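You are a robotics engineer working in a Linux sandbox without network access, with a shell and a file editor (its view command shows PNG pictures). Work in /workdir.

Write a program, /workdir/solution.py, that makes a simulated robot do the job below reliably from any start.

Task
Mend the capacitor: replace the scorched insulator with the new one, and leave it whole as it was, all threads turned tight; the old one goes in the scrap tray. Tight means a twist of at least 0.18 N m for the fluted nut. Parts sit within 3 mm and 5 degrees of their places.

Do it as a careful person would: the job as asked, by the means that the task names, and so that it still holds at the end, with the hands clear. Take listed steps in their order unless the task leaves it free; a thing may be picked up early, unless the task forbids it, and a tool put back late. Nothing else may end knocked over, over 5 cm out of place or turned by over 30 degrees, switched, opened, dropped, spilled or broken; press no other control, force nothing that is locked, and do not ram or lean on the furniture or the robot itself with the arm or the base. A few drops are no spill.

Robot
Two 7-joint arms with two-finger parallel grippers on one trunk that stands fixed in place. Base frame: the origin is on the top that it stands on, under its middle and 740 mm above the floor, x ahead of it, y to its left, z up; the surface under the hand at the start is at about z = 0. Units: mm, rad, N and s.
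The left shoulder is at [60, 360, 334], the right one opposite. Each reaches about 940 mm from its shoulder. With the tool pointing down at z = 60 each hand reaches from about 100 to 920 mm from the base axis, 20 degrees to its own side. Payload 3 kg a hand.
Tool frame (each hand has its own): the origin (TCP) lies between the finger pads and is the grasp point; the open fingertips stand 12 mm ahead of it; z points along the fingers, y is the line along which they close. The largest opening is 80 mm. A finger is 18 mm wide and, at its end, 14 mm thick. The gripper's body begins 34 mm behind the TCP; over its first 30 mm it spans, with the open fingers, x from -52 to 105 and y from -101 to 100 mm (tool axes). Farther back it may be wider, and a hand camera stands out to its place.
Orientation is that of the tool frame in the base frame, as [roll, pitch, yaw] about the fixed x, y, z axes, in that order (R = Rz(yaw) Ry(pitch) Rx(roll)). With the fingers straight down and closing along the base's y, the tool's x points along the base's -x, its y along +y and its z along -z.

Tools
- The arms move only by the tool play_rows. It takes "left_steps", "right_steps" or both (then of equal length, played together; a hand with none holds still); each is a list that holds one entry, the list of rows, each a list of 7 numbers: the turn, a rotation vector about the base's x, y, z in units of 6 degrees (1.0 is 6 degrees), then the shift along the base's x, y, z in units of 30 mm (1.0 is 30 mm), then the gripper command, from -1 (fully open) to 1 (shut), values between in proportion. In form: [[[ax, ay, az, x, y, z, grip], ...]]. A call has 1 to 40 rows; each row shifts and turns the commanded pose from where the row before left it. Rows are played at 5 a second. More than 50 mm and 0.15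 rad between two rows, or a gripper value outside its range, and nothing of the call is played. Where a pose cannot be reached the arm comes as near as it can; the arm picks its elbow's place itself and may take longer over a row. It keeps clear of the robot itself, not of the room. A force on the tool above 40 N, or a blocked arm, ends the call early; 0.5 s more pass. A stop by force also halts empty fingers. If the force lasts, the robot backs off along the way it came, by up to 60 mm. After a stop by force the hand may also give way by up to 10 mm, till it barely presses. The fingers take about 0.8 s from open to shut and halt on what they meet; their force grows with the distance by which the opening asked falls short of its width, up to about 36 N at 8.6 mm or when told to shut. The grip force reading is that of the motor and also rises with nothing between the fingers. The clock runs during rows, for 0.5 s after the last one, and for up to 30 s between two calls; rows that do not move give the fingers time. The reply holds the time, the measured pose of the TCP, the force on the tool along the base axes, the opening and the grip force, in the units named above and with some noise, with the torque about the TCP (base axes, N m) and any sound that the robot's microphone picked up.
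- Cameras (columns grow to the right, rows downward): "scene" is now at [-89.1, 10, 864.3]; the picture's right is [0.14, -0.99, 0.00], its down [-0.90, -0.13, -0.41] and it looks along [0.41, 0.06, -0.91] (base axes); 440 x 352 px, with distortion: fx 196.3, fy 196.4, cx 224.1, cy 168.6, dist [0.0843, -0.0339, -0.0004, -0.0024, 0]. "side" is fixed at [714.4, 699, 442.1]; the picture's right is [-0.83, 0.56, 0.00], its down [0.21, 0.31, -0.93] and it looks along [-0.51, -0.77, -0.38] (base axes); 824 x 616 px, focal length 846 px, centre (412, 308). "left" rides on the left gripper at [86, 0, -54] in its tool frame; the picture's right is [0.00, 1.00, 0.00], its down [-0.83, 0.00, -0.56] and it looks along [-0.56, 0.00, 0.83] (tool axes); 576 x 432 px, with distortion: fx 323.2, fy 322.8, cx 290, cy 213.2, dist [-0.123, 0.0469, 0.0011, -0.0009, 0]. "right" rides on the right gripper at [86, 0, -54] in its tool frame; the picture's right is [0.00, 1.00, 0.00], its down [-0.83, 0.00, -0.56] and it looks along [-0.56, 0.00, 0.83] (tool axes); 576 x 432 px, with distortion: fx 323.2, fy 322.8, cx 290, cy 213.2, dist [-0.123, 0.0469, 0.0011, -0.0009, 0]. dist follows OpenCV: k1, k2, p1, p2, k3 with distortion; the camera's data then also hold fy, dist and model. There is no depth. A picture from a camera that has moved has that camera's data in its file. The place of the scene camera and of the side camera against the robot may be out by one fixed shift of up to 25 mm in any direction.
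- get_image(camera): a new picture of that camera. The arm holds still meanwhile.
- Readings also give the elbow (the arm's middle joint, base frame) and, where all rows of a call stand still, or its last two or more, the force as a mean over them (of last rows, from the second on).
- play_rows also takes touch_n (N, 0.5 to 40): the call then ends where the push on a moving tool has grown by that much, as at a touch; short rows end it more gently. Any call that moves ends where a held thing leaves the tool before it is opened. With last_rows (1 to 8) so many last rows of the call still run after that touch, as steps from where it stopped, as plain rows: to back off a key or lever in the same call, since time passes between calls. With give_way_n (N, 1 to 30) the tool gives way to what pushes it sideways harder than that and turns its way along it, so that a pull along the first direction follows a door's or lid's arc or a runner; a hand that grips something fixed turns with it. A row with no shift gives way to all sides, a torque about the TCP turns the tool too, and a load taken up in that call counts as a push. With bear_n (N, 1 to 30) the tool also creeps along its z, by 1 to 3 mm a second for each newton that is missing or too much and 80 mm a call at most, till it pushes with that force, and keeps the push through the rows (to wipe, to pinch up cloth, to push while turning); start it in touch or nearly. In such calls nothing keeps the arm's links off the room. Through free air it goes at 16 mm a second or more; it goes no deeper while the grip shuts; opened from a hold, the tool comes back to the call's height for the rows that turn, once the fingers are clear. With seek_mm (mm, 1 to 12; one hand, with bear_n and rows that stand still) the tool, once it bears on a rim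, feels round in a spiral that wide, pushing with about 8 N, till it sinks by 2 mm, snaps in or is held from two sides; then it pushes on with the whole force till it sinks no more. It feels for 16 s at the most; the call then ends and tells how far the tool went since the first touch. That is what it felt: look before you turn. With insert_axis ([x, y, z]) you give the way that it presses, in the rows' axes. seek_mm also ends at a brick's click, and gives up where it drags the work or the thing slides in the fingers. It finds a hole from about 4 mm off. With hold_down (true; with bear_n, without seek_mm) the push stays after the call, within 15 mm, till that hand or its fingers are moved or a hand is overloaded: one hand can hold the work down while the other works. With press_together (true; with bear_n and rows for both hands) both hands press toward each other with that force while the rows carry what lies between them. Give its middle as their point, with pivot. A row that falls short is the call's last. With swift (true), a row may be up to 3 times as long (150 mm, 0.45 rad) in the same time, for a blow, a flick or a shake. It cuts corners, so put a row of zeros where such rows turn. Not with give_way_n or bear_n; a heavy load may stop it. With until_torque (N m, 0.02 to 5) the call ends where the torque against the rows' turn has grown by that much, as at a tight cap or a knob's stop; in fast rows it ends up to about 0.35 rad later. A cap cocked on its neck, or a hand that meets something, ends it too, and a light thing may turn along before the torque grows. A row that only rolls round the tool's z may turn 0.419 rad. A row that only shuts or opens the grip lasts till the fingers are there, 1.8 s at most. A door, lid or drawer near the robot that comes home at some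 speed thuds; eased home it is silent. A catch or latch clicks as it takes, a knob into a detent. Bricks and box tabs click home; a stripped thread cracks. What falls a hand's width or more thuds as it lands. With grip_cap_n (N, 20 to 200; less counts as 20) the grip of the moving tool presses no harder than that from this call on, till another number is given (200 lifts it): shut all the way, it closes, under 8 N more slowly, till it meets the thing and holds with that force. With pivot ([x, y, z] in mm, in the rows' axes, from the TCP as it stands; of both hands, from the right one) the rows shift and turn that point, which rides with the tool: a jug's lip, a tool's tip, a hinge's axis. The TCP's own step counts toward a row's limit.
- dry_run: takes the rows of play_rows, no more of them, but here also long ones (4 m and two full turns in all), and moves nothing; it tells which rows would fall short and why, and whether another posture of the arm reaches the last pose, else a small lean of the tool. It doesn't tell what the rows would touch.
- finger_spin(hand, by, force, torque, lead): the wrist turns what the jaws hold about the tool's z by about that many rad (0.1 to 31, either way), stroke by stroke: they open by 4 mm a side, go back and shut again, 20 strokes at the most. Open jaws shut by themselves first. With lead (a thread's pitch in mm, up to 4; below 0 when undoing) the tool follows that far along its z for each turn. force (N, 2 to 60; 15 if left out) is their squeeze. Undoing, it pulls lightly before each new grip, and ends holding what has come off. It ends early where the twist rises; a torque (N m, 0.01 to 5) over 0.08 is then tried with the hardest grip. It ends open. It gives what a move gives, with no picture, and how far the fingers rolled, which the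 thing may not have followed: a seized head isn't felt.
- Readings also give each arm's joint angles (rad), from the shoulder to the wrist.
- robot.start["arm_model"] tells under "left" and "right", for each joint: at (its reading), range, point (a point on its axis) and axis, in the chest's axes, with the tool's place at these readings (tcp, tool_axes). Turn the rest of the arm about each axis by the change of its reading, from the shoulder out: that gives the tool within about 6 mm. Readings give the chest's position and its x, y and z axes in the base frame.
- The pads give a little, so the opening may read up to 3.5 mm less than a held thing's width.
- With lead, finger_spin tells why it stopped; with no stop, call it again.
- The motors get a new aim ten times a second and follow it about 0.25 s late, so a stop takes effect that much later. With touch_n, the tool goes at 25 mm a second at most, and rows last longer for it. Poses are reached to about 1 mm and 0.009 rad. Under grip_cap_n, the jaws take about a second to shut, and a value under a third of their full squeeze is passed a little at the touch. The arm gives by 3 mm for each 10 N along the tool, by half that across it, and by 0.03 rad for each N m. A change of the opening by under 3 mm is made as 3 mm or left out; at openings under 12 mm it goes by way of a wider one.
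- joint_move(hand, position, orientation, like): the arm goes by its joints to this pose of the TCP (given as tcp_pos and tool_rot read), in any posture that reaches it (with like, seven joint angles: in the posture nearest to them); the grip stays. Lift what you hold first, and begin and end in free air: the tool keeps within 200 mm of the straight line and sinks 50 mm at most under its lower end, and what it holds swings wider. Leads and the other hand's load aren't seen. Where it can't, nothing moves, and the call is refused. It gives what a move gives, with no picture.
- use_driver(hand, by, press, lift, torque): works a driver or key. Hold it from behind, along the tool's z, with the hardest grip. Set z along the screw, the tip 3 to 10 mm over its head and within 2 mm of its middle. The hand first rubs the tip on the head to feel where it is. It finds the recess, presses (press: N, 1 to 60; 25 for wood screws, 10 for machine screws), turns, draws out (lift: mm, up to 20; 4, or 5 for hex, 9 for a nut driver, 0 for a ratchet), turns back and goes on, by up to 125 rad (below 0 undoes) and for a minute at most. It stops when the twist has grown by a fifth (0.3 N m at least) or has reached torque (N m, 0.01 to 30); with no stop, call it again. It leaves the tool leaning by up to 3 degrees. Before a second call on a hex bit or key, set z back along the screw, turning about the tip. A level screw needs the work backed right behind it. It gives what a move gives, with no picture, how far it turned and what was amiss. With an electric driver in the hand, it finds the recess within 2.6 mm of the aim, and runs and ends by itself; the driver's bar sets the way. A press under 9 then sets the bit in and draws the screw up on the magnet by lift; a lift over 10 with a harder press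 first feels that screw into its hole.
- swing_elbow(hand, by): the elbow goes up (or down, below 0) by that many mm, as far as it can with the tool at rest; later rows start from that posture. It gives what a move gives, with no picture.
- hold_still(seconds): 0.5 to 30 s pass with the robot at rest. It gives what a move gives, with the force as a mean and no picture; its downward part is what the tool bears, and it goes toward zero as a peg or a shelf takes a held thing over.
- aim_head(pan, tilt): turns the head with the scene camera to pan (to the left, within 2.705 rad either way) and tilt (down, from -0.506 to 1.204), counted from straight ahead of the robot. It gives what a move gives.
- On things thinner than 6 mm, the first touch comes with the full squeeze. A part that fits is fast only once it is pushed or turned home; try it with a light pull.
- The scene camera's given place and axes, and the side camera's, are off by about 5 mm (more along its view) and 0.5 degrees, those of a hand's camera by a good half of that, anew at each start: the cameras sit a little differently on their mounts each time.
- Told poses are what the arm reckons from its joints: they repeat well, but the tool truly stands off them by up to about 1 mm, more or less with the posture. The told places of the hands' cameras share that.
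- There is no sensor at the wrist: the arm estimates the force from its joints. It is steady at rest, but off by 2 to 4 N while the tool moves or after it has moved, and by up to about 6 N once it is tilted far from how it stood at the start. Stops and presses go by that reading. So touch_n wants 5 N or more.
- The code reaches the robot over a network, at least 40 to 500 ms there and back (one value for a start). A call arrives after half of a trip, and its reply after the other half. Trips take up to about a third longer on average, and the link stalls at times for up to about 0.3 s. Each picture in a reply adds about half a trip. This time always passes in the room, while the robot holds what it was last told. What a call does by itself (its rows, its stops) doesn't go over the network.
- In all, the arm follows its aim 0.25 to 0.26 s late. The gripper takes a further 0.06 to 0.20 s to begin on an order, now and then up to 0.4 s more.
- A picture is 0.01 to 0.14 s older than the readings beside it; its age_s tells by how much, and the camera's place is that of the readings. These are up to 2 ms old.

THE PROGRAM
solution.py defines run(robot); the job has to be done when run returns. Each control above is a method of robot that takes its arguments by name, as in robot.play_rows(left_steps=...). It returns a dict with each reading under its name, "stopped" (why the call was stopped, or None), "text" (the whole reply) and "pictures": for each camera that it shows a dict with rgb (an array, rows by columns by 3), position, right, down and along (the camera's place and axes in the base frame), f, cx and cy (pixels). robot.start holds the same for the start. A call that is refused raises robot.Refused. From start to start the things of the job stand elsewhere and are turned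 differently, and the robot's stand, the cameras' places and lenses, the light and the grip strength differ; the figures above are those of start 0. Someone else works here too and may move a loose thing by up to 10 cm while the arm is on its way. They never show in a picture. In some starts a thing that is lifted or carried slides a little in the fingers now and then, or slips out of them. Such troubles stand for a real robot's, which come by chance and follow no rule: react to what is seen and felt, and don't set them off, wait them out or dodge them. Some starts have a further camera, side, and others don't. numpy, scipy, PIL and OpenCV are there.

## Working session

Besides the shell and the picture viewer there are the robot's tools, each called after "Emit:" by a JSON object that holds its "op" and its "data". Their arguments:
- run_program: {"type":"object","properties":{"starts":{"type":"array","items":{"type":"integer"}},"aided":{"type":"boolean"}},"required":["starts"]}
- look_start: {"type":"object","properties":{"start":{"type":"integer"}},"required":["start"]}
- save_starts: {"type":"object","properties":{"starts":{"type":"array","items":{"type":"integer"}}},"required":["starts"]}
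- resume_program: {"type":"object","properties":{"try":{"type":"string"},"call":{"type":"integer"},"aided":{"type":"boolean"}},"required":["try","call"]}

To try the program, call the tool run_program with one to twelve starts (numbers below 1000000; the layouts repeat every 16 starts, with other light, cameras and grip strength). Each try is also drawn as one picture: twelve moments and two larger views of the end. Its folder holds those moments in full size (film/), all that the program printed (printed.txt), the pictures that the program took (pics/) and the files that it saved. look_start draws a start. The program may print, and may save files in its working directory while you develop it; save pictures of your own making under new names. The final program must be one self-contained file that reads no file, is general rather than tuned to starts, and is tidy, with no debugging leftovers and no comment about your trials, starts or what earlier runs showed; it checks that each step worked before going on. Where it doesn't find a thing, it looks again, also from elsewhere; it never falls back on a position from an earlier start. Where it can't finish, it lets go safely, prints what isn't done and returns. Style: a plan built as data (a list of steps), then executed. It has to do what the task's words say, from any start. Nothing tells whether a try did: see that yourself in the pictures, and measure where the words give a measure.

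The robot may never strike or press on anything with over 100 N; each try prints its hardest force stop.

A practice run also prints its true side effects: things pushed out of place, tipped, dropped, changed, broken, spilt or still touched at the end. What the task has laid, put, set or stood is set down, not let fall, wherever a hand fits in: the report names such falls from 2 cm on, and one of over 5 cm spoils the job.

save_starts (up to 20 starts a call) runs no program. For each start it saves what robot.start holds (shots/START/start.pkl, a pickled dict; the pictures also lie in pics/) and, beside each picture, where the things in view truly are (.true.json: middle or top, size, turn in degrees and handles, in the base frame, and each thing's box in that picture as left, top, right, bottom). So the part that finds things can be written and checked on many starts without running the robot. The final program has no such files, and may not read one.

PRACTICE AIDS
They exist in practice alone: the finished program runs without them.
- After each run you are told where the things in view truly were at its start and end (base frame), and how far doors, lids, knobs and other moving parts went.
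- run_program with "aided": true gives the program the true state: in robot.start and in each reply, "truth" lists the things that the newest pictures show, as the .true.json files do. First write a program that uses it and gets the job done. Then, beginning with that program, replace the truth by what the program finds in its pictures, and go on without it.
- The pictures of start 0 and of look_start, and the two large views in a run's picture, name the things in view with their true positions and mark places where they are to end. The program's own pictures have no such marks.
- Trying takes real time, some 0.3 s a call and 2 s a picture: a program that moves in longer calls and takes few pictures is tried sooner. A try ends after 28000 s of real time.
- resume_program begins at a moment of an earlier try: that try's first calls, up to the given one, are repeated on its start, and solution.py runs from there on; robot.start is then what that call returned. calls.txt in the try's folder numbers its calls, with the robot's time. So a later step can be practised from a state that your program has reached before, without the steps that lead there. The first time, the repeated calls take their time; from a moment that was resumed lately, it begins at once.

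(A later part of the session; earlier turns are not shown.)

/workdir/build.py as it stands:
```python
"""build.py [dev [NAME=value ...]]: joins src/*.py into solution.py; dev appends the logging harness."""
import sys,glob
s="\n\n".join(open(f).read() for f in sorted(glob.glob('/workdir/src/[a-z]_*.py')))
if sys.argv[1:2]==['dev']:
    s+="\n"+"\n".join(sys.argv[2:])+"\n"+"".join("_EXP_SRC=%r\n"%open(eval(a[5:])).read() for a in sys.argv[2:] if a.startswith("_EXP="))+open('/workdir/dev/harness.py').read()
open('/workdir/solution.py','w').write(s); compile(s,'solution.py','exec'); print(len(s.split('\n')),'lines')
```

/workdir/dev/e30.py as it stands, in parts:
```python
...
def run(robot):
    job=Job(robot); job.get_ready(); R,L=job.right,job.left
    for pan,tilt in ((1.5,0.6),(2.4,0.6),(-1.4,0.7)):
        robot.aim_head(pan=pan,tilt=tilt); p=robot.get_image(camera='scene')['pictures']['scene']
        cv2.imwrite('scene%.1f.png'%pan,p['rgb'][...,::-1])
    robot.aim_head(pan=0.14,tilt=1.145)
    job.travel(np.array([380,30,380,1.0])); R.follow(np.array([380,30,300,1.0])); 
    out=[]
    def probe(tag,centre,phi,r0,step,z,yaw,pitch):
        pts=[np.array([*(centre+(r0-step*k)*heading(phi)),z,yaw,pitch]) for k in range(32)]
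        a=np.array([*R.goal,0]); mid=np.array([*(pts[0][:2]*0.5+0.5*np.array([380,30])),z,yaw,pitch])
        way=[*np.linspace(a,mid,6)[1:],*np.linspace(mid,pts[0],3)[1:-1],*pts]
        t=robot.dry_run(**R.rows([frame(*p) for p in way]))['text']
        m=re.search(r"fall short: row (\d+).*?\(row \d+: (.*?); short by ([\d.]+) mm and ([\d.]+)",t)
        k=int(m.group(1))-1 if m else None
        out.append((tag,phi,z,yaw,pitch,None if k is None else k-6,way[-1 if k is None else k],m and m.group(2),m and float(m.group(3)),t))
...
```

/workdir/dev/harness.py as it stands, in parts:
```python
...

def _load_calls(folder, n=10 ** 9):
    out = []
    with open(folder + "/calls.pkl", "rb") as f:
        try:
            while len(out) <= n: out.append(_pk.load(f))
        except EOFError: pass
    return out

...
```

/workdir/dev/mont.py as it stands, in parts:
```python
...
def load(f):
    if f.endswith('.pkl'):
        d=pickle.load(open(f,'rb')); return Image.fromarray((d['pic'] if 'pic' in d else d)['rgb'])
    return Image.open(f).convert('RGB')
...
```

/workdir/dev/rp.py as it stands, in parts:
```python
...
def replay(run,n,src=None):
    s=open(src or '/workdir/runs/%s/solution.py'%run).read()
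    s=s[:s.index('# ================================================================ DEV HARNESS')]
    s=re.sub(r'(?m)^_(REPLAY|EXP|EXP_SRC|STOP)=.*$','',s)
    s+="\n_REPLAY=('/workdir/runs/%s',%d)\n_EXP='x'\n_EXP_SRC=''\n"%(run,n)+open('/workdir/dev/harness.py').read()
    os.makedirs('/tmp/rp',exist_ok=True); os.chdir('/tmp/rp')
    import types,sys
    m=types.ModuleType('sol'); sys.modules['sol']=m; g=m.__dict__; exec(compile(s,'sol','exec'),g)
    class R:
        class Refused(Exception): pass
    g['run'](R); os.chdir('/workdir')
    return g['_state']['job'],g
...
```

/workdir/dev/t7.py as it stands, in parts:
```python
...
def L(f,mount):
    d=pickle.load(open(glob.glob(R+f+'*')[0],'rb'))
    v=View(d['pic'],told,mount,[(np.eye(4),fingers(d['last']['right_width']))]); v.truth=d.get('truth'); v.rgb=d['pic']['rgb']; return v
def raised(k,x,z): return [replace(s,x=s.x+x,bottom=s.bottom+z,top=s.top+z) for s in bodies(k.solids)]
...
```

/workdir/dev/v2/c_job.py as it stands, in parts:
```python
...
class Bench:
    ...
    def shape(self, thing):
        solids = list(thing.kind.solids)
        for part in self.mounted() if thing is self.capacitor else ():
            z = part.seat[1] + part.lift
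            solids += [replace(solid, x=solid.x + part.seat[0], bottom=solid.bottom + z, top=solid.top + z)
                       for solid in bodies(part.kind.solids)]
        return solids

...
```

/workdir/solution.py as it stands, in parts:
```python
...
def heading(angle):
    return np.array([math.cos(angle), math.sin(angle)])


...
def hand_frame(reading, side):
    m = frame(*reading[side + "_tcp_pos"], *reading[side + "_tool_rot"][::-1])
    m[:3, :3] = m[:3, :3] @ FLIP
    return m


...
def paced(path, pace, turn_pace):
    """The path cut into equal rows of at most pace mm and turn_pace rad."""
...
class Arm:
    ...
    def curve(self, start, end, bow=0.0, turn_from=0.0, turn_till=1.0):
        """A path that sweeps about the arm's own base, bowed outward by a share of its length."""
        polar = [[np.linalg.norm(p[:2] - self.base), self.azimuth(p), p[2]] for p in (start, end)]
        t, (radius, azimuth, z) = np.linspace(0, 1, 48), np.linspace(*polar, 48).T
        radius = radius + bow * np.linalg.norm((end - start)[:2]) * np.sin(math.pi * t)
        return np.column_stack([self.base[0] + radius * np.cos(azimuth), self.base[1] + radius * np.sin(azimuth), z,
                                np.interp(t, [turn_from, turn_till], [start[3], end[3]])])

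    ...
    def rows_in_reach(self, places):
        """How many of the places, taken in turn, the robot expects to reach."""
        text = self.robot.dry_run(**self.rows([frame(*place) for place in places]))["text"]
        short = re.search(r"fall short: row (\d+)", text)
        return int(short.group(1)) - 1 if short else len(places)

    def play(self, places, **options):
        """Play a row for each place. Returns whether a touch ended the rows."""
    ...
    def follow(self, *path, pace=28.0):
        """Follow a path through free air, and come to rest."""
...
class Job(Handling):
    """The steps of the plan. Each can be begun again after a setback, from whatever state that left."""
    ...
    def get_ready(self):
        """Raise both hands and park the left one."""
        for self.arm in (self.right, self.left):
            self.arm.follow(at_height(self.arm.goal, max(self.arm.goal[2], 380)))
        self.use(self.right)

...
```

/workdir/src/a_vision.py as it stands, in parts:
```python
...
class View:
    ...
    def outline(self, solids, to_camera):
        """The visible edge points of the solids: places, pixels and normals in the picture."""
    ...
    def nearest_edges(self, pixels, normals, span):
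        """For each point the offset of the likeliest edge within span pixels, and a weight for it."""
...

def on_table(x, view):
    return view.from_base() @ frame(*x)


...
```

```bash
cd /workdir && cat > dev/fitcol.py <<'E'
import pickle, numpy as np, math
from scipy.optimize import least_squares
np.set_printoptions(suppress=True,linewidth=200,precision=0)
P=[p for p in pickle.load(open('runs/020_start0/probe.pkl','rb')) if p[0] in('left1','mast')]
C={'left1':np.array([60,360.]),'mast':np.zeros(2)}; RB=np.array([60,-360.])
B=[];F=[];tags=[]
for p in P:
    if p[5] is not None and p[5]>0 and 'meet' in p[7]:
        b=p[6][:4].copy(); b[:2]+=3*np.array([math.cos(p[1]),math.sin(p[1])]); B.append(b); tags.append((p[0],p[1],p[7][19:24]))
    n=32 if p[5] is None else p[5]
    r0=300 if p[0]=='left1' else 230
    for k in range(0,max(n,0)): F.append([*(C[p[0]]+(r0-6*k)*np.array([math.cos(p[1]),math.sin(p[1])])),p[2],p[3]])
B,F=np.array(B),np.array(F); print(len(B),len(F))
def spread(pl,pts,yaw):
    c,s=np.cos(yaw)[:,None],np.sin(yaw)[:,None]
    return np.stack([pl[:,:1]+c*pts[:,0]-s*pts[:,1],pl[:,1:2]+s*pts[:,0]+c*pts[:,1],pl[:,2:3]+pts[:,2]+0*c],-1)
def model(v):
    hand=np.array([[0,v[0],v[1],v[2]],[0,-v[0],v[1],v[2]],[v[3],0,v[4],v[5]],[v[6],0,v[7],v[8]],[0,0,v[9],v[10]]])
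    wrist=np.array([[0,0,v[11],v[12]],[v[13],0,v[14],v[15]]])
    obst=np.array([[v[16],360,0,v[17],v[18]],[60,360,0,700,v[19]],[v[20],v[21],v[22],v[23],v[24]],[v[25],v[26],v[27],700,v[28]],[v[29],0,0,v[30],v[31]],[v[32],0,0,900,v[33]]])
    return hand,wrist,obst
def clear(v,pl):
    hand,wrist,ob=model(v)
    az=np.arctan2(pl[:,1]-RB[1],pl[:,0]-RB[0])
    pts=np.concatenate([spread(pl,hand,pl[:,3]),spread(pl,wrist,az)],1); r=np.r_[hand[:,3],wrist[:,3]]
    d=pts[:,:,None]-np.stack([np.broadcast_to(ob[:,0],pts.shape[:2]+(len(ob),)),np.broadcast_to(ob[:,1],pts.shape[:2]+(len(ob),)),np.clip(pts[:,:,2:3],ob[:,2],ob[:,3])],-1)
    return (np.linalg.norm(d,axis=-1)-r[:,None]-ob[:,4]).min((1,2))
v0=np.array([75,60,35, -75,60,35, 20,140,45, 130,48, 230,55, -88,210,60, 50,80,95, 70, 130,385,300,350,60, 70,330,400,75, 0,40,50,-60,40.])
def res(v):
    b=clear(v,B); f=clear(v,F[::3])
    return np.r_[np.where(b>0,2.5*b,b),0.25*np.minimum(f,0),0.08*(v-v0)]
best=None
rng=np.random.default_rng(0)
for k in range(6):
    r=least_squares(res,v0+(k>0)*rng.normal(0,12,len(v0)),loss='soft_l1',f_scale=8,max_nfev=60)
    print(k,r.cost)
    if best is None or r.cost<best.cost: best=r
v=best.x
for m in model(v): print(m)
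b=clear(v,B); print('rms',b.std(),'mean',b.mean(),'pct',np.percentile(b,[0,5,25,50,75,95,100]))
for i in np.argsort(-b)[:10]: print(tags[i],B[i,:3],round(B[i,3],2),round(b[i]))
for i in np.argsort(b)[:6]: print(tags[i],B[i,:3],round(B[i,3],2),round(b[i]))
E
python3 dev/fitcol.py
```

```text
238 5543
0 11695.175967007288
1 18016.805750027335
2 13359.20780957784
3 14506.90862996309
4 12147.78100325162
5 15206.417418651074
[[  0.  80.  87.  44.]
 [  0. -80.  87.  44.]
 [-88.   0.  85.  41.]
 [ 25.   0.  96.  51.]
 [  0.   0. 130.  48.]]
[[  0.   0. 212.  67.]
 [-94.   0. 210.  42.]]
[[  60.  360.    0.  138.   86.]
 [  60.  360.    0.  700.   55.]
 [ 152.  378.  324.  419.   42.]
 [  56.  374.  373.  700.   79.]
 [ 127.    0.    0. -285.  347.]
 [  -3.    0.    0.  900.   -5.]]
rms 10.216787569203444 mean -2.00870730749215 pct [-33. -14.  -6.  -3.   0.   7.  59.]
('left1', -0.1, 'the o') [314. 335. 130.] -0.81 59
('mast', 0, 'the r') [173.   0. 260.] -1.6 57
('mast', -0.5, 'the r') [131. -71. 100.] -1.6 48
('mast', 1.0, 'the r') [ 87. 135. 260.] -0.81 47
('mast', 0.5, 'the r') [125.  69. 100.] -0.81 33
('left1', -0.1, 'the o') [284. 338.  85.] -0.81 32
('left1', -0.1, 'the o') [308. 335. 180.] -0.81 32
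('mast', -0.5, 'the r') [110. -60. 260.] -1.6 27
('left1', -0.9, 'the r') [245. 127.  15.] -1.6 18
('mast', 0, 'the r') [ 71.   0. 260.] -0.81 12
('mast', 0, 'the r') [ 71.   0. 260.] 1.54 -33
('mast', 0, 'the r') [ 77.   0. 260.] -0.03 -28
('left1', -0.9, 'the o') [159. 235. 180.] 0.76 -20
('left1', -0.9, 'the o') [163. 231. 180.] -0.81 -18
('mast', 1.0, 'the r') [ 48.  75. 260.] 2.33 -18
('mast', 1.0, 'the r') [ 48.  75. 260.] 0.76 -16
```

```bash
cd /workdir && cat > dev/fitcol2.py <<'E'
src=open('/workdir/dev/fitcol.py').read()
exec(src[:src.index('def model')])
def ok(pl):
    w=np.arctan2(pl[:,1]-RB[1],pl[:,0]-RB[0])-pl[:,3]; return (w<1.83)&(w>-3.4)
tags=[t for t,o in zip(tags,ok(B)) if o]; B=B[ok(B)]; F=F[ok(F)]; print(len(B))
def model(v):
    hand=np.array([[0,v[0],v[1],v[2]],[0,-v[0],v[1],v[2]],[v[3],0,v[1],v[2]],[0,0,v[4],v[5]],[0,0,v[6],v[7]]])
    obst=np.array([[60,360,0,v[8],v[9]],[60,360,0,700,v[10]],[v[11],v[12],v[13],v[14],v[15]],[0,0,0,v[16],v[17]],[v[18],0,0,900,v[19]]])
    return hand,obst
def clear(v,pl):
    hand,ob=model(v)
    pts=spread(pl,hand,pl[:,3]); r=hand[:,3]
    d=pts[:,:,None]-np.stack([np.broadcast_to(ob[:,0],pts.shape[:2]+(len(ob),)),np.broadcast_to(ob[:,1],pts.shape[:2]+(len(ob),)),np.clip(pts[:,:,2:3],ob[:,2],ob[:,3])],-1)
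    return (np.linalg.norm(d,axis=-1)-r[:,None]-ob[:,4]).min((1,2))
v0=np.array([80,85,44,-88, 100,60,212,67, 138,86, 65, 140,378,324,400,55, 40,45,-80,40.])
def res(v):
    b=clear(v,B); f=clear(v,F[::3])
    return np.r_[np.where(b>0,3*b,b),0.25*np.minimum(f,0),0.25*(v-v0)]
r=least_squares(res,v0,loss='soft_l1',f_scale=15,max_nfev=200); v=np.round(r.x)
for m in model(v): print(m)
b=clear(v,B); print('rms',b.std(),'mean',b.mean(),'pct',np.percentile(b,[0,5,25,50,75,95,100]))
for i in np.argsort(-b)[:8]: print(tags[i],B[i,:3],round(B[i,3],2),round(b[i]))
for i in np.argsort(b)[:6]: print(tags[i],B[i,:3],round(B[i,3],2),round(b[i]))
E
python3 dev/fitcol2.py
```

```text
238 5543
200
[[  0.  79.  85.  40.]
 [  0. -79.  85.  40.]
 [-82.   0.  85.  40.]
 [  0.   0. 109.  72.]
 [  0.   0. 210.  61.]]
[[ 60. 360.   0. 146.  89.]
 [ 60. 360.   0. 700.  68.]
 [137. 380. 330. 408.  59.]
 [  0.   0.   0.   6.  76.]
 [ -7.   0.   0. 900.  -3.]]
rms 7.4462221914401 mean -4.104271975526242 pct [-34. -18.  -7.  -3.   0.   4.  38.]
('left1', -1.7, 'the r') [ 26. 101. 260.] 3.9 38
('left1', -0.9, 'the o') [163. 231. 400.] 3.11 8
('left1', -0.5, 'the o') [189. 290. 400.] 2.33 7
('left1', -0.5, 'the o') [215. 275. 180.] 3.11 6
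('left1', -0.1, 'the o') [272. 339. 180.] 3.9 6
('left1', -1.3, 'the o') [107. 189. 400.] 3.9 5
('left1', -1.3, 'the r') [103. 207.  85.] 1.54 5
('left1', -0.5, 'the o') [215. 275. 400.] 1.54 4
('mast', 0, 'the r') [ 71.   0. 260.] 1.54 -34
('mast', 0, 'the r') [ 77.   0. 260.] -0.03 -34
('left1', -0.9, 'the o') [159. 235. 180.] 0.76 -27
('left1', -0.9, 'the o') [163. 231. 130.] 0.76 -21
('left1', -0.9, 'the o') [163. 231. 130.] 3.9 -21
('left1', -0.9, 'the o') [163. 231. 180.] 3.9 -21
```

```bash
cd /workdir && cat > dev/e31.py <<'E'
def run(robot):
    job=Job(robot); job.get_ready(); R=job.right
    def at(az,r,z,rel): return np.array([*(R.base+r*heading(az)),z,az+rel])
    def go(*a,pace=20):
        p=at(*a); R.trim=np.zeros(4); t=R.reading['clock']
        k=R.rows_in_reach(paced([R.goal,p],30,0.14))
        try: R.play(paced([R.goal,p],pace,0.14)+[p]*2)
        except Setback as e: print(e)
        m=hand_frame(R.reading,'right')
        print(a,'dry',k,'e',np.round(R.place-p,2).tolist(),'tilt %.3f'%math.acos(min(m[2,2],1)),'q',np.round(R.reading['right_joint angles'],2).tolist(),'elbow',R.reading['right_elbow'],'F',R.reading['right_ft_force'],'%.1fs'%(R.reading['clock']-t))
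    R.follow(*R.curve(R.goal,at(-0.2,380,380,0)))
    for rel in (0,1.57):
        go(-0.2,380,130,rel)
        for r in (300,285,270,262): go(-0.2,r,130,rel)
        for z in (70,29,15): go(-0.2,262,z,rel,pace=5)
        for r in (245,230,215): go(-0.2,r,15,rel,pace=5)
        go(-0.2,245,15,rel,pace=5); go(-0.2,245,60,rel,pace=5); go(-0.2,275,130,rel); go(-0.2,380,130,rel); go(-0.2,500,200,rel); go(0.3,500,380,rel); go(-0.2,380,380,rel)
E
python3 build.py && cat dev/e31.py >> solution.py
```

```text
1647 lines
```

Emit:
{"op": "run_program", "data": {"starts": [0], "aided": true}}

```text
start 0: the program ran to its end; ended at 121 s after 78 calls; force stops 0; side effects: none; picture: runs/021_start0/film.png
truly, at the start (base frame, mm): capacitor chassis middle [302.0, 158.0, 46.0], turned -61.0 degrees; stand-off middle [278.0, 202.0, 28.0], turned -61.0 degrees; stand-off middle [326.0, 114.0, 28.0], turned -61.0 degrees; lower plate middle [302.0, 158.0, 45.0], turned -61.0 degrees; new insulator middle [202.0, -71.0, 25.0], turned -80.0 degrees; terminal plate middle [302.0, 158.0, 72.0], turned -61.0 degrees; clamp bridge middle [302.0, 158.0, 64.0], turned -61.0 degrees; fluted nut middle [278.0, 202.0, 76.0], turned -61.0 degrees; fluted nut middle [326.0, 114.0, 76.0], turned -61.0 degrees; scorched insulator middle [302.0, 158.0, 50.0], turned -61.0 degrees; scrap top [357.0, -118.0, 4.0], turned -91.0 degrees; leaflet middle [570.0, 94.0, 133.0], turned -85.0 degrees; plate rest middle [240.0, 400.0, 11.0], turned -90.0 degrees; scrap tray middle [357.0, -118.0, 18.0], turned -91.0 degrees
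truly, at the end (base frame, mm): capacitor chassis middle [302.0, 158.0, 46.0], turned -61.0 degrees; stand-off middle [278.0, 202.0, 28.0], turned -61.0 degrees; stand-off middle [326.0, 114.0, 28.0], turned -61.0 degrees; lower plate middle [302.0, 158.0, 45.0], turned -61.0 degrees; new insulator middle [202.0, -71.0, 25.0], turned -80.0 degrees; terminal plate middle [302.0, 158.0, 72.0], turned -61.0 degrees; clamp bridge middle [302.0, 158.0, 64.0], turned -61.0 degrees; fluted nut middle [278.0, 202.0, 76.0], turned -61.0 degrees; fluted nut middle [326.0, 114.0, 76.0], turned -61.0 degrees; scorched insulator middle [302.0, 158.0, 50.0], turned -61.0 degrees; scrap top [357.0, -118.0, 4.0], turned -91.0 degrees
0.94, -1.19, -1.14, 2.76, -1.04, 1.38, -0.78] elbow [-43.8, -632.1, 482.0] F [1.1, 0.4, 1.2] 1.8s
(-0.2, 262, 130, 1.57) dry 1 e [62.22, -13.75, 109.8, -0.0] tilt 0.004 q [0.92, -1.21, -1.13, 2.78, -1.03, 1.38, -0.78] elbow [-53.0, -630.0, 479.9] F [1.5, 0.3, 0.3] 2.0s
(-0.2, 262, 70, 1.57) dry 3 e [62.52, -13.45, 110.6, -0.0] tilt 0.004 q [0.95, -1.15, -1.32, 2.83, -1.2, 1.25, -0.74] elbow [-39.1, -634.2, 481.1] F [-0.3, 1.3, 1.2] 4.2s
(-0.2, 262, 29, 1.57) dry 2 e [62.32, -14.25, 110.3, -0.0] tilt 0.004 q [1.0, -1.11, -1.48, 2.83, -1.33, 1.16, -0.7] elbow [-21.9, -639.1, 482.1] F [-1.3, -1.3, 0.7] 3.5s
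(-0.2, 262, 15, 1.57) dry 1 e [62.32, -13.85, 110.4, -0.0] tilt 0.003 q [1.02, -1.08, -1.53, 2.83, -1.37, 1.12, -0.69] elbow [-12.9, -638.8, 486.9] F [0.0, -0.1, 1.1] 2.2s
(-0.2, 245, 15, 1.57) dry 1 e [62.48, -13.93, 110.1, -0.0] tilt 0.004 q [0.83, -0.56, -1.31, 2.93, -1.03, 0.65, -0.88] elbow [17.0, -526.0, 612.0] F [0.8, -0.6, -0.1] 3.3s
(-0.2, 230, 15, 1.57) dry 1 e [62.58, -14.01, 110.2, -0.0] tilt 0.004 q [0.71, -0.54, -1.21, 2.98, -0.99, 0.62, -0.92] elbow [6.9, -507.8, 619.9] F [-0.7, 0.5, 1.7] 2.4s
(-0.2, 215, 15, 1.57) dry 1 e [63.09, -13.89, 110.0, -0.0] tilt 0.004 q [0.61, -0.55, -1.12, 3.03, -0.97, 0.6, -0.94] elbow [-5.9, -497.0, 623.0] F [-0.1, -0.2, 0.8] 2.5s
(-0.2, 245, 15, 1.57) dry 2 e [62.58, -14.43, 110.0, -0.0] tilt 0.004 q [0.74, -0.45, -1.19, 2.95, -0.88, 0.56, -0.98] elbow [29.9, -491.9, 631.0] F [-0.8, -0.5, 2.1] 3.1s
(-0.2, 245, 60, 1.57) dry 2 e [62.98, -14.53, 109.7, -0.0] tilt 0.004 q [0.62, -0.66, -1.02, 2.94, -0.84, 0.79, -1.0] elbow [-30.1, -510.1, 610.1] F [0.3, 0.2, 1.1] 3.7s
(-0.2, 275, 130, 1.57) dry 3 e [62.98, -15.07, 110.2, -0.0] tilt 0.004 q [0.65, -0.78, -0.9, 2.79, -0.7, 1.02, -1.04] elbow [-48.0, -522.9, 596.0] F [0.7, -1.1, -0.5] 2.4s
(-0.2, 380, 130, 1.57) dry 4 e [63.87, -14.91, 109.9, -0.0] tilt 0.004 q [0.99, -0.44, -1.19, 2.5, -0.54, 0.9, -1.18] elbow [65.0, -491.9, 632.8] F [-1.4, 0.8, 0.2] 2.9s
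(-0.2, 500, 200, 1.57) dry 5 e [63.37, -14.77, 110.1, -0.0] tilt 0.004 q [1.64, -0.33, -1.76, 2.02, -0.37, 1.09, -1.31] elbow [149.0, -469.9, 627.9] F [-1.7, 0.4, -0.6] 3.1s
(0.3, 500, 380, 1.57) dry 11 e [62.93, -15.56, 109.3, -0.0] tilt 0.003 q [1.78, -0.15, -1.44, 1.68, -0.15, 1.49, -1.52] elbow [148.1, -380.0, 647.9] F [-0.8, 0.2, 1.2] 4.8s
(-0.2, 380, 380, 1.57) dry 9 e [62.57, -15.71, 109.2, -0.0] tilt 0.003 q [1.04, -0.7, -0.88, 2.02, -0.52, 1.61, -1.1] elbow [31.2, -534.0, 608.8] F [-0.6, -0.8, -0.7] 4.3s
```

```bash
cd /workdir && cut -c1-220 runs/021_start0/printed.txt
```

```text
(-0.2, 380, 130, 0) dry 9 e [0.37, 0.09, 0.3, -0.0] tilt 0.003 q [0.04, -0.07, -0.24, 2.79, -0.04, 0.42, 0.03] elbow [119.0, -378.0, 654.9] F [-0.5, 0.6, -0.3] 4.3s
(-0.2, 300, 130, 0) dry 3 e [0.48, 0.4, 0.2, -0.0] tilt 0.002 q [0.06, -0.3, -0.33, 3.03, -0.24, 0.4, 0.16] elbow [42.8, -388.0, 658.8] F [0.2, 0.1, 0.0] 2.7s
(-0.2, 285, 130, 0) dry 1 e [0.38, 0.12, -0.1, -0.0] tilt 0.002 q [0.51, -0.48, -0.97, 3.03, -0.82, 0.55, 0.53] elbow [3.9, -469.8, 636.0] F [2.3, 0.3, 0.2] 2.2s
(-0.2, 270, 130, 0) dry 0 e [8.28, -0.96, 0.4, -0.0] tilt 0.002 q [0.6, -0.58, -1.11, 3.03, -0.97, 0.64, 0.63] elbow [-16.9, -501.8, 618.0] F [2.0, 0.3, 0.0] 1.5s
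(-0.2, 262, 130, 0) dry 0 e [16.12, -2.65, 0.3, -0.0] tilt 0.003 q [0.6, -0.58, -1.11, 3.03, -0.97, 0.64, 0.63] elbow [-16.9, -501.8, 618.0] F [2.0, 0.3, 0.0] 1.5s
(-0.2, 262, 70, 0) dry 0 e [16.12, -2.65, 55.5, -0.0] tilt 0.003 q [0.61, -0.55, -1.13, 3.03, -0.98, 0.61, 0.64] elbow [-8.9, -499.1, 621.1] F [1.0, 0.0, 0.0] 1.7s
(-0.2, 262, 29, 0) dry 0 e [16.12, -2.65, 96.6, -0.0] tilt 0.003 q [0.61, -0.56, -1.12, 3.03, -0.98, 0.61, 0.64] elbow [-8.9, -499.1, 621.1] F [0.9, 0.1, 0.0] 1.5s
(-0.2, 262, 15, 0) dry 0 e [16.12, -2.65, 110.6, -0.0] tilt 0.003 q [0.61, -0.56, -1.12, 3.03, -0.98, 0.61, 0.64] elbow [-8.9, -499.1, 621.1] F [0.9, 0.0, 0.1] 1.5s
(-0.2, 245, 15, 0) dry 0 e [32.78, -6.03, 110.6, -0.0] tilt 0.003 q [0.61, -0.56, -1.12, 3.03, -0.98, 0.61, 0.64] elbow [-8.9, -499.1, 621.1] F [0.8, -0.1, 0.0] 1.4s
(-0.2, 230, 15, 0) dry 0 e [47.48, -9.01, 110.6, -0.0] tilt 0.003 q [0.61, -0.55, -1.12, 3.03, -0.98, 0.61, 0.64] elbow [-8.9, -499.1, 621.1] F [0.8, -0.1, 0.1] 1.5s
(-0.2, 215, 15, 0) dry 0 e [62.19, -11.99, 110.6, -0.0] tilt 0.003 q [0.61, -0.56, -1.12, 3.03, -0.98, 0.61, 0.64] elbow [-8.9, -499.1, 621.1] F [0.8, -0.1, 0.1] 1.4s
(-0.2, 245, 15, 0) dry 2 e [62.38, -12.53, 110.4, -0.0] tilt 0.002 q [0.74, -0.46, -1.19, 2.95, -0.89, 0.56, 0.6] elbow [27.9, -492.9, 631.1] F [0.1, 0.6, -1.3] 3.1s
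(-0.2, 245, 60, 0) dry 2 e [61.98, -12.53, 110.6, -0.0] tilt 0.003 q [0.62, -0.67, -1.02, 2.94, -0.84, 0.79, 0.58] elbow [-31.9, -510.9, 609.0] F [2.7, -0.7, 0.4] 3.9s
(-0.2, 275, 130, 0) dry 3 e [61.88, -13.07, 110.8, -0.0] tilt 0.003 q [0.65, -0.79, -0.91, 2.8, -0.71, 1.03, 0.54] elbow [-49.9, -526.1, 592.9] F [0.8, 0.6, 1.2] 2.5s
(-0.2, 380, 130, 0) dry 4 e [62.67, -12.61, 110.9, -0.0] tilt 0.003 q [0.99, -0.45, -1.18, 2.5, -0.54, 0.9, 0.4] elbow [63.1, -494.0, 631.9] F [0.2, -0.8, 1.5] 2.9s
(-0.2, 500, 200, 0) dry 5 e [62.87, -12.97, 110.0, -0.0] tilt 0.003 q [1.63, -0.33, -1.74, 2.03, -0.37, 1.09, 0.26] elbow [148.7, -470.9, 628.0] F [-0.9, 0.0, -0.1] 3.0s
(0.3, 500, 380, 0) dry 11 e [61.83, -13.36, 109.9, -0.0] tilt 0.002 q [1.76, -0.14, -1.43, 1.68, -0.14, 1.48, 0.05] elbow [145.9, -377.0, 648.9] F [0.4, 0.0, 0.6] 4.8s
(-0.2, 380, 380, 0) dry 9 e [61.97, -13.71, 109.8, 0.0] tilt 0.004 q [1.04, -0.71, -0.88, 2.02, -0.52, 1.61, 0.47] elbow [32.2, -534.9, 608.0] F [1.0, -1.6, -0.1] 4.3s
(-0.2, 380, 130, 1.57) dry 12 e [62.47, -13.91, 110.0, -0.0] tilt 0.004 q [1.28, -1.06, -1.35, 2.44, -1.07, 1.32, -0.8] elbow [60.0, -638.8, 504.0] F [-0.7, 1.0, 1.2] 4.2s
(-0.2, 300, 130, 1.57) dry 3 e [62.28, -14.0, 110.2, -0.0] tilt 0.003 q [1.03, -1.14, -1.2, 2.68, -1.05, 1.35, -0.78] elbow [-14.9, -635.1, 494.1] F [-0.2, -0.3, 0.6] 2.7s
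(-0.2, 285, 130, 1.57) dry 1 e [62.48, -13.48, 110.0, -0.0] tilt 0.004 q [0.99, -1.17, -1.17, 2.72, -1.05, 1.36, -0.78] elbow [-29.0, -635.0, 487.1] F [1.5, -0.6, 0.7] 2.0s
(-0.2, 270, 130, 1.57) dry 1 e [62.58, -13.96, 110.1, -0.0] tilt 0.003 q [0.94, -1.19, -1.14, 2.76, -1.04, 1.38, -0.78] elbow [-43.8, -632.1, 482.0] F [1.1, 0.4, 1.2] 1.8s
(-0.2, 262, 130, 1.57) dry 1 e [62.22, -13.75, 109.8, -0.0] tilt 0.004 q [0.92, -1.21, -1.13, 2.78, -1.03, 1.38, -0.78] elbow [-53.0, -630.0, 479.9] F [1.5, 0.3, 0.3] 2.0s
(-0.2, 262, 70, 1.57) dry 3 e [62.52, -13.45, 110.6, -0.0] tilt 0.004 q [0.95, -1.15, -1.32, 2.83, -1.2, 1.25, -0.74] elbow [-39.1, -634.2, 481.1] F [-0.3, 1.3, 1.2] 4.2s
(-0.2, 262, 29, 1.57) dry 2 e [62.32, -14.25, 110.3, -0.0] tilt 0.004 q [1.0, -1.11, -1.48, 2.83, -1.33, 1.16, -0.7] elbow [-21.9, -639.1, 482.1] F [-1.3, -1.3, 0.7] 3.5s
(-0.2, 262, 15, 1.57) dry 1 e [62.32, -13.85, 110.4, -0.0] tilt 0.003 q [1.02, -1.08, -1.53, 2.83, -1.37, 1.12, -0.69] elbow [-12.9, -638.8, 486.9] F [0.0, -0.1, 1.1] 2.2s
(-0.2, 245, 15, 1.57) dry 1 e [62.48, -13.93, 110.1, -0.0] tilt 0.004 q [0.83, -0.56, -1.31, 2.93, -1.03, 0.65, -0.88] elbow [17.0, -526.0, 612.0] F [0.8, -0.6, -0.1] 3.3s
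(-0.2, 230, 15, 1.57) dry 1 e [62.58, -14.01, 110.2, -0.0] tilt 0.004 q [0.71, -0.54, -1.21, 2.98, -0.99, 0.62, -0.92] elbow [6.9, -507.8, 619.9] F [-0.7, 0.5, 1.7] 2.4s
(-0.2, 215, 15, 1.57) dry 1 e [63.09, -13.89, 110.0, -0.0] tilt 0.004 q [0.61, -0.55, -1.12, 3.03, -0.97, 0.6, -0.94] elbow [-5.9, -497.0, 623.0] F [-0.1, -0.2, 0.8] 2.5s
(-0.2, 245, 15, 1.57) dry 2 e [62.58, -14.43, 110.0, -0.0] tilt 0.004 q [0.74, -0.45, -1.19, 2.95, -0.88, 0.56, -0.98] elbow [29.9, -491.9, 631.0] F [-0.8, -0.5, 2.1] 3.1s
(-0.2, 245, 60, 1.57) dry 2 e [62.98, -14.53, 109.7, -0.0] tilt 0.004 q [0.62, -0.66, -1.02, 2.94, -0.84, 0.79, -1.0] elbow [-30.1, -510.1, 610.1] F [0.3, 0.2, 1.1] 3.7s
(-0.2, 275, 130, 1.57) dry 3 e [62.98, -15.07, 110.2, -0.0] tilt 0.004 q [0.65, -0.78, -0.9, 2.79, -0.7, 1.02, -1.04] elbow [-48.0, -522.9, 596.0] F [0.7, -1.1, -0.5] 2.4s
(-0.2, 380, 130, 1.57) dry 4 e [63.87, -14.91, 109.9, -0.0] tilt 0.004 q [0.99, -0.44, -1.19, 2.5, -0.54, 0.9, -1.18] elbow [65.0, -491.9, 632.8] F [-1.4, 0.8, 0.2] 2.9s
(-0.2, 500, 200, 1.57) dry 5 e [63.37, -14.77, 110.1, -0.0] tilt 0.004 q [1.64, -0.33, -1.76, 2.02, -0.37, 1.09, -1.31] elbow [149.0, -469.9, 627.9] F [-1.7, 0.4, -0.6] 3.1s
(0.3, 500, 380, 1.57) dry 11 e [62.93, -15.56, 109.3, -0.0] tilt 0.003 q [1.78, -0.15, -1.44, 1.68, -0.15, 1.49, -1.52] elbow [148.1, -380.0, 647.9] F [-0.8, 0.2, 1.2] 4.8s
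(-0.2, 380, 380, 1.57) dry 9 e [62.57, -15.71, 109.2, -0.0] tilt 0.003 q [1.04, -0.7, -0.88, 2.02, -0.52, 1.61, -1.1] elbow [31.2, -534.0, 608.8] F [-0.6, -0.8, -0.7] 4.3s
```

```bash
cd /workdir && for s in 1 2 11 15; do echo "== $s"; grep -n -B3 "capacitor has moved" runs/019_start$s/log.txt | grep -v "^--" | grep -E "recognise|SETBACK" | head -6 | cut -c1-200; done; grep -m2 "calibrate(cap" -A0 runs/019_start2/log.txt; grep -m1 " cam " runs/019_start{1,2,11,15}/log.txt | cut -c1-250
```

```text
== 1
511- 516  868.1  recognise(capacitor,(view)) -> False 0.54[162.8 142.1 -0.5 3.561] 0.26[157.2 135.9 -1.7 3.552] TRUE d=[0.7 0.9] dz=0 dyaw=0 tilt=0
512: 516  868.1  SETBACK the capacitor has moved
527- 530  883.9  recognise(capacitor,(view)) -> False 0.51[162.7 142.2 -0.6 3.562] 0.30[250.4 180.5 -0.6 3.560] TRUE d=[0.6 1.1] dz=-0 dyaw=0 tilt=0
528: 530  883.9  SETBACK the capacitor has moved
543- 544  899.7  recognise(capacitor,(view)) -> False 0.54[162.8 142.0 -0.7 3.561] 0.35[156.0 138.8 -1.2 3.556] TRUE d=[0.8 1.3] dz=0 dyaw=0 tilt=0
544: 544  899.7  SETBACK the capacitor has moved
== 2
530- 527  832.7  recognise(capacitor,(view)) -> False 0.52[276.3 156.8 1.5 2.602] 0.41[279.9 153.0 -1.1 2.596] TRUE d=[ 0.8 -0.1] dz=-0 dyaw=0 tilt=0
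531: 527  832.7  SETBACK the capacitor has moved
553- 555  870.0  recognise(capacitor,(view)) -> False 0.46[275.1 156.8 1.2 2.603] 0.40[270.4 150.7 1.1 2.606] TRUE d=[ 2.3 -0.3] dz=1 dyaw=0 tilt=0
554: 555  870.0  SETBACK the capacitor has moved
596- 609  962.1 recognise(capacitor,(view)) -> False 0.55[274.3 157.5 -0.1 2.610] 0.34[237.9 96.1 0.3 2.597] TRUE d=[-1.6  1. ] dz=1 dyaw=0 tilt=0
597: 609  962.1 SETBACK the capacitor has moved
== 11
535- 534  947.2 recognise(capacitor,(view)) -> False 0.55[244.9 247.0 0.2 1.241] 0.24[237.7 245.7 -0.4 1.243] TRUE d=[1.5 0.5] dz=1 dyaw=-1 tilt=0
536: 534  947.2 SETBACK the capacitor has moved
552- 549  965.8  recognise(capacitor,(view)) -> False 0.55[244.9 247.1 0.3 1.241] 0.27[245.1 254.3 0.5 1.243] TRUE d=[1.4 1. ] dz=0 dyaw=-1 tilt=0
553: 549  965.8  SETBACK the capacitor has moved
568- 565  984.4  recognise(capacitor,(view)) -> False 0.51[244.6 247.1 0.4 1.242] 0.29[252.1 248.7 3.0 1.239] TRUE d=[1.4 1.1] dz=0 dyaw=-1 tilt=0
569: 565  984.4  SETBACK the capacitor has moved
== 15
456- 461  801.8  recognise(capacitor,(view)) -> False 0.52[145.2 152.8 -0.1 3.494] 0.26[147.4 159.1 -2.3 3.504] TRUE d=[-0.9 -0.2] dz=-0 dyaw=1 tilt=0
457: 461  801.8  SETBACK the capacitor has moved
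473- 476  820.1  recognise(capacitor,(view)) -> False 0.48[145.6 152.4 0.0 3.495] 0.26[184.8 52.1 0.7 3.501] TRUE d=[-1.  -0.3] dz=0 dyaw=0 tilt=0
474: 476  820.1  SETBACK the capacitor has moved
489- 492  838.5  recognise(capacitor,(view)) -> False 0.54[145.7 152.5 -0.1 3.495] 0.30[182.8 52.5 1.8 3.501] TRUE d=[-1.2 -0.5] dz=0 dyaw=0 tilt=0
490: 492  838.5  SETBACK the capacitor has moved
  17   28.4 calibrate(capacitor)
runs/019_start1/log.txt:  32   61.3  -> None 0.84[162.0 142.0 -0.0 -2.718 -1.745 -1.889 2.712 -0.001 0.000 -0.002] cam [-88.6 -1.3 56.0]TRUE d=[1. 0.] dz=-0 dyaw=0 tilt=0
runs/019_start2/log.txt:  32   57.0  -> None 0.77[274.4 158.7 -0.0 -0.548 0.881 -1.467 -1.061 0.002 -0.006 -0.007] cam [-87.0 -1.6 51.8]TRUE d=[-0.6 -0.3] dz=-0 dyaw=1 tilt=0
runs/019_start11/log.txt:  37   60.4  -> None 0.84[233.3 265.3 0.0 -1.915 3.493 0.855 2.146 -0.002 0.000 -0.002] cam [-82.9 -0.0 55.7]TRUE d=[0.3 0.3] dz=0 dyaw=-1 tilt=0
runs/019_start15/log.txt:  32   59.7  -> None 0.79[121.0 203.0 0.0 -2.747 6.298 -0.364 -2.352 0.006 -0.004 0.002] cam [-79.9 -0.5 50.1]TRUE d=[0. 0.] dz=0 dyaw=1 tilt=0
```

```bash
cd /workdir && cat > dev/t8.py <<'E'
exec(open('dev/rp.py').read())
import pickle
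ims=[]
for run,n in (('019_start2',527),('019_start15',461),('019_start11',534),('019_start1',516)):
    job,g=replay(run,n)
    calls=g['_load_calls']('/workdir/runs/'+run,n); p=calls[n][2]['pictures']['right']; rgb=cv2.imdecode(p['rgb'],1)
    r=next(c[2] for c in calls[n:0:-1] if isinstance(c[2],dict) and 'right_width' in c[2])
    v=g['View'](dict(p,rgb=rgb),g['hand_frame'](r,'right'),job.right.mount,[(np.eye(4),g['fingers'](r['right_width']))])
    im=cv2.resize(rgb[...,::-1],None,fx=1.6,fy=1.6,interpolation=cv2.INTER_CUBIC).copy()
    _,px,nm=v.outline(job.shape(job.capacitor),g['on_table'](job.capacitor.pose,v))
    off,cl=v.nearest_edges(px,nm,3)
    for q,o,c in zip(px,off,cl): cv2.circle(im,tuple(np.int32(np.round((q+0.5)*1.6-0.5))),1,(0,255,0) if abs(o)<1 and c>0.2 else (0,255,255) if c>0.2 else (0,0,255),-1)
    ims.append(im)
cv2.imwrite('pics/close.png',np.vstack([np.hstack(ims[:2]),np.hstack(ims[2:])]))
E
time python3 dev/t8.py >/dev/null
```

```text
Traceback (most recent call last):
  File "/workdir/dev/t8.py", line 5, in <module>
    job,g=replay(run,n)
          ~~~~~~^^^^^^^
  File "<string>", line 15, in replay
KeyError: 'job'

real	0m0.455s
user	0m0.532s
sys	0m0.049s
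```

View /workdir/pics/close.png

```text
The path /workdir/pics/close.png does not exist. Please provide a valid path.
```

```bash
cd /workdir && cat /tmp/rp/log.txt | tail -20; ls runs/019_start2
```

```text
   0    0.0 Traceback (most recent call last):
  File "sol", line 1807, in run
  File "sol", line 1798, in _load_calls
FileNotFoundError: [Errno 2] No such file or directory: '/workdir/runs/019_start2/calls.pkl'

   0    0.0 END real 0
calls.txt
film.png
log.txt
printed.txt
solution.py
```

```bash
cd /workdir && ls -la runs/*/calls.pkl 2>/dev/null; ls runs/019_start1 runs/021_start0 runs/018_start4; df -h /workdir | tail -1; du -sh runs
```

```text
-rw-r--r-- 1 agent agent 17447939 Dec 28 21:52 runs/015_start15/calls.pkl
-rw-r--r-- 1 agent agent 15434911 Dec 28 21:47 runs/015_start5/calls.pkl
-rw-r--r-- 1 agent agent 20291127 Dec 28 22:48 runs/016_start0/calls.pkl
-rw-r--r-- 1 agent agent  9574848 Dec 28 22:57 runs/017_start0/calls.pkl
-rw-r--r-- 1 agent agent 14482061 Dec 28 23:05 runs/018_start15/calls.pkl
-rw-r--r-- 1 agent agent 27668368 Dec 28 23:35 runs/018_start3/calls.pkl
-rw-r--r-- 1 agent agent 31696835 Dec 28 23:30 runs/018_start4/calls.pkl
-rw-r--r-- 1 agent agent  3490626 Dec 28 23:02 runs/018_start7/calls.pkl
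-rw-r--r-- 1 agent agent  5027866 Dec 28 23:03 runs/018_start8/calls.pkl
-rw-r--r-- 1 agent agent 37007256 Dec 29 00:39 runs/019_start1/calls.pkl
-rw-r--r-- 1 agent agent 22475941 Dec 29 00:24 runs/019_start10/calls.pkl
-rw-r--r-- 1 agent agent 40603667 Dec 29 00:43 runs/019_start11/calls.pkl
-rw-r--r-- 1 agent agent 12018174 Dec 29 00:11 runs/019_start12/calls.pkl
-rw-r--r-- 1 agent agent 26173581 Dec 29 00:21 runs/019_start13/calls.pkl
-rw-r--r-- 1 agent agent 33190114 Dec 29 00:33 runs/019_start15/calls.pkl
-rw-r--r-- 1 agent agent 15047001 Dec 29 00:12 runs/019_start3/calls.pkl
-rw-r--r-- 1 agent agent 28370936 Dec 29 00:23 runs/019_start5/calls.pkl
-rw-r--r-- 1 agent agent 10164266 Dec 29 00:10 runs/019_start6/calls.pkl
-rw-r--r-- 1 agent agent 21962510 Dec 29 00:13 runs/019_start7/calls.pkl
-rw-r--r-- 1 agent agent 18792883 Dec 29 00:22 runs/019_start8/calls.pkl
runs/018_start4:
calls.pkl
calls.txt
film.png
log.txt
printed.txt
solution.py

runs/019_start1:
calls.pkl
calls.txt
film.png
log.txt
printed.txt
solution.py

runs/021_start0:
calls.txt
film
film.png
pics
printed.txt
solution.py
/dev/vda        252G  2.1G   80G   3% /
577M	runs
```

```bash
cd /workdir && sed -i "s/('019_start2',527)/('019_start15',492)/" dev/t8.py && time python3 dev/t8.py >/dev/null
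```

```text
real	2m5.367s
user	2m28.119s
sys	0m0.904s
```

View /workdir/pics/close.png

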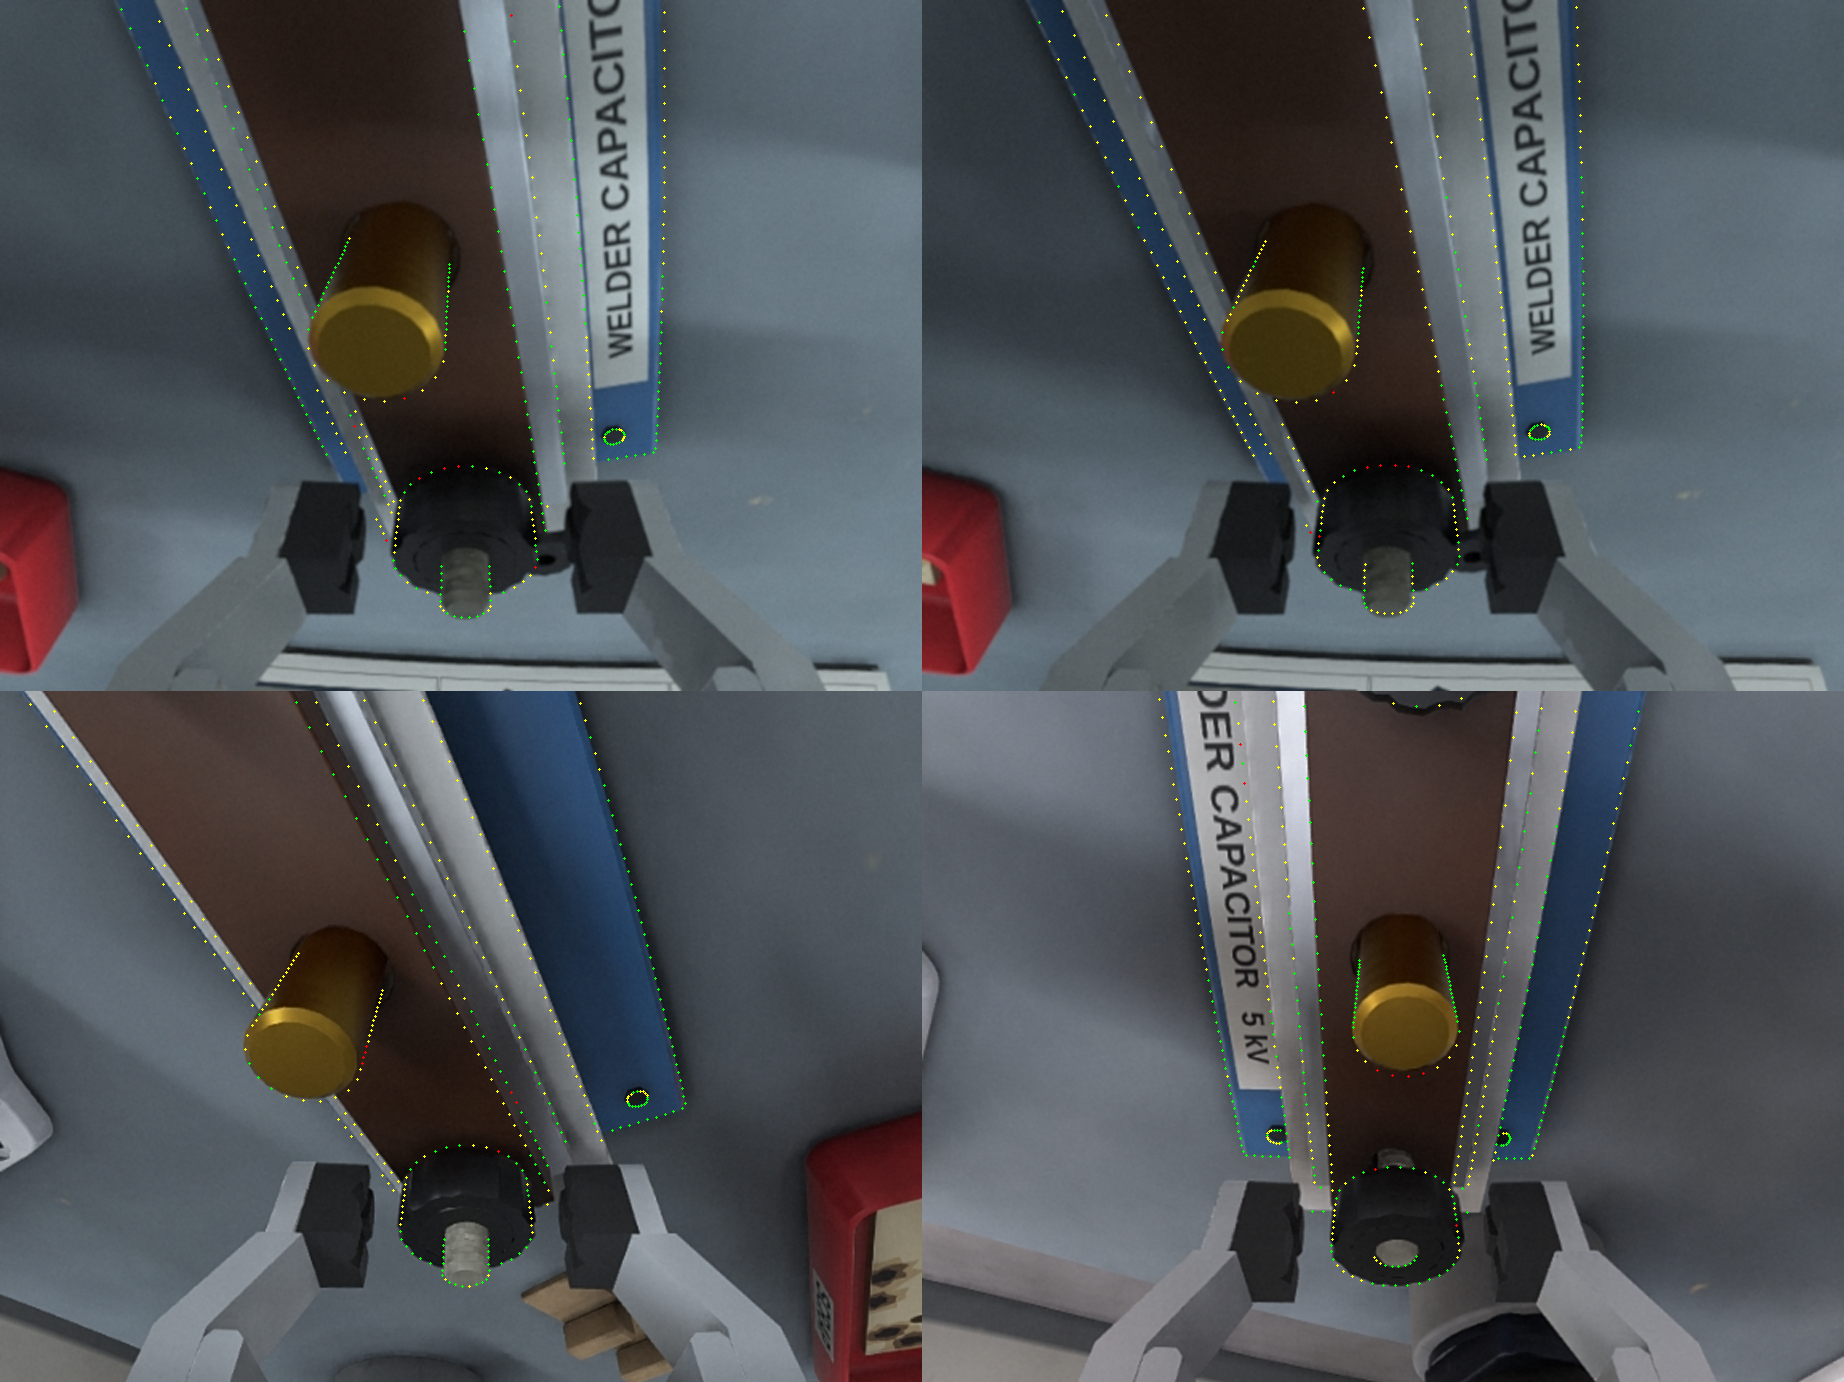

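```bash
cd /workdir && grep -h "NOTE" runs/019_*/log.txt | sed 's/^ *[0-9]* *[0-9.]* *//; s/[0-9][0-9.]*/N/g' | sort | uniq -c | sort -rn | head -20 | cut -c1-420; echo; grep -h "PLAY_ROWS\|REFUSED" runs/019_*/log.txt | sed 's/^ *[0-9]* *[0-9.]* *//; s/-\?[0-9][0-9.]*/N/g' | cut -c1-330 | sort | uniq -c | sort -rn | head
```

```text
     14 NOTE ['right hand out of reach, approached as far as the arm can: row N (row N: the arm would meet the other arm; short by N mm and N rad)']
      5 NOTE ['left hand out of reach, approached as far as the arm can: row N (row N: the arm would meet the other arm; short by N mm and N rad)']

     17 REFUSED joint_move it found no way there; nothing moved
      4 PLAY_ROWS {'bear_n': N, 'seek_mm': N} ["right joints allow a turn about the tool's z of: [N, N]", 'the right tool went since the first touch: [N, N, N]', 'stopped in row N (right hand): it sank and bears again, or is held from two sides; the commanded pose is now the measured one'] [N, N, N] N [N, N, N, N, N, N, N]
      1 PLAY_ROWS {} ["right joints allow a turn about the tool's z of: [N, N]", 'stopped in row N (right hand): the held thing left the tool; the commanded pose is now the measured one'] [N, N, N] N [N, N, N, N, N, N, N]
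      1 PLAY_ROWS {'touch_n': N} ["right joints allow a turn about the tool's z of: [N, N]", 'stopped in row N (right hand): the held thing left the tool; the commanded pose is now the measured one'] [N, N, N] N [N, N, N, N, N, N, N]
      1 PLAY_ROWS {'bear_n': N, 'seek_mm': N} ["right joints allow a turn about the tool's z of: [N, N]", 'the right tool went since the first touch: [N, N, N]', 'stopped in row N (right hand): the held thing left the tool; the commanded pose is now the measured one'] [N, N, N] N [N, N, N, N, N, N, N]
```

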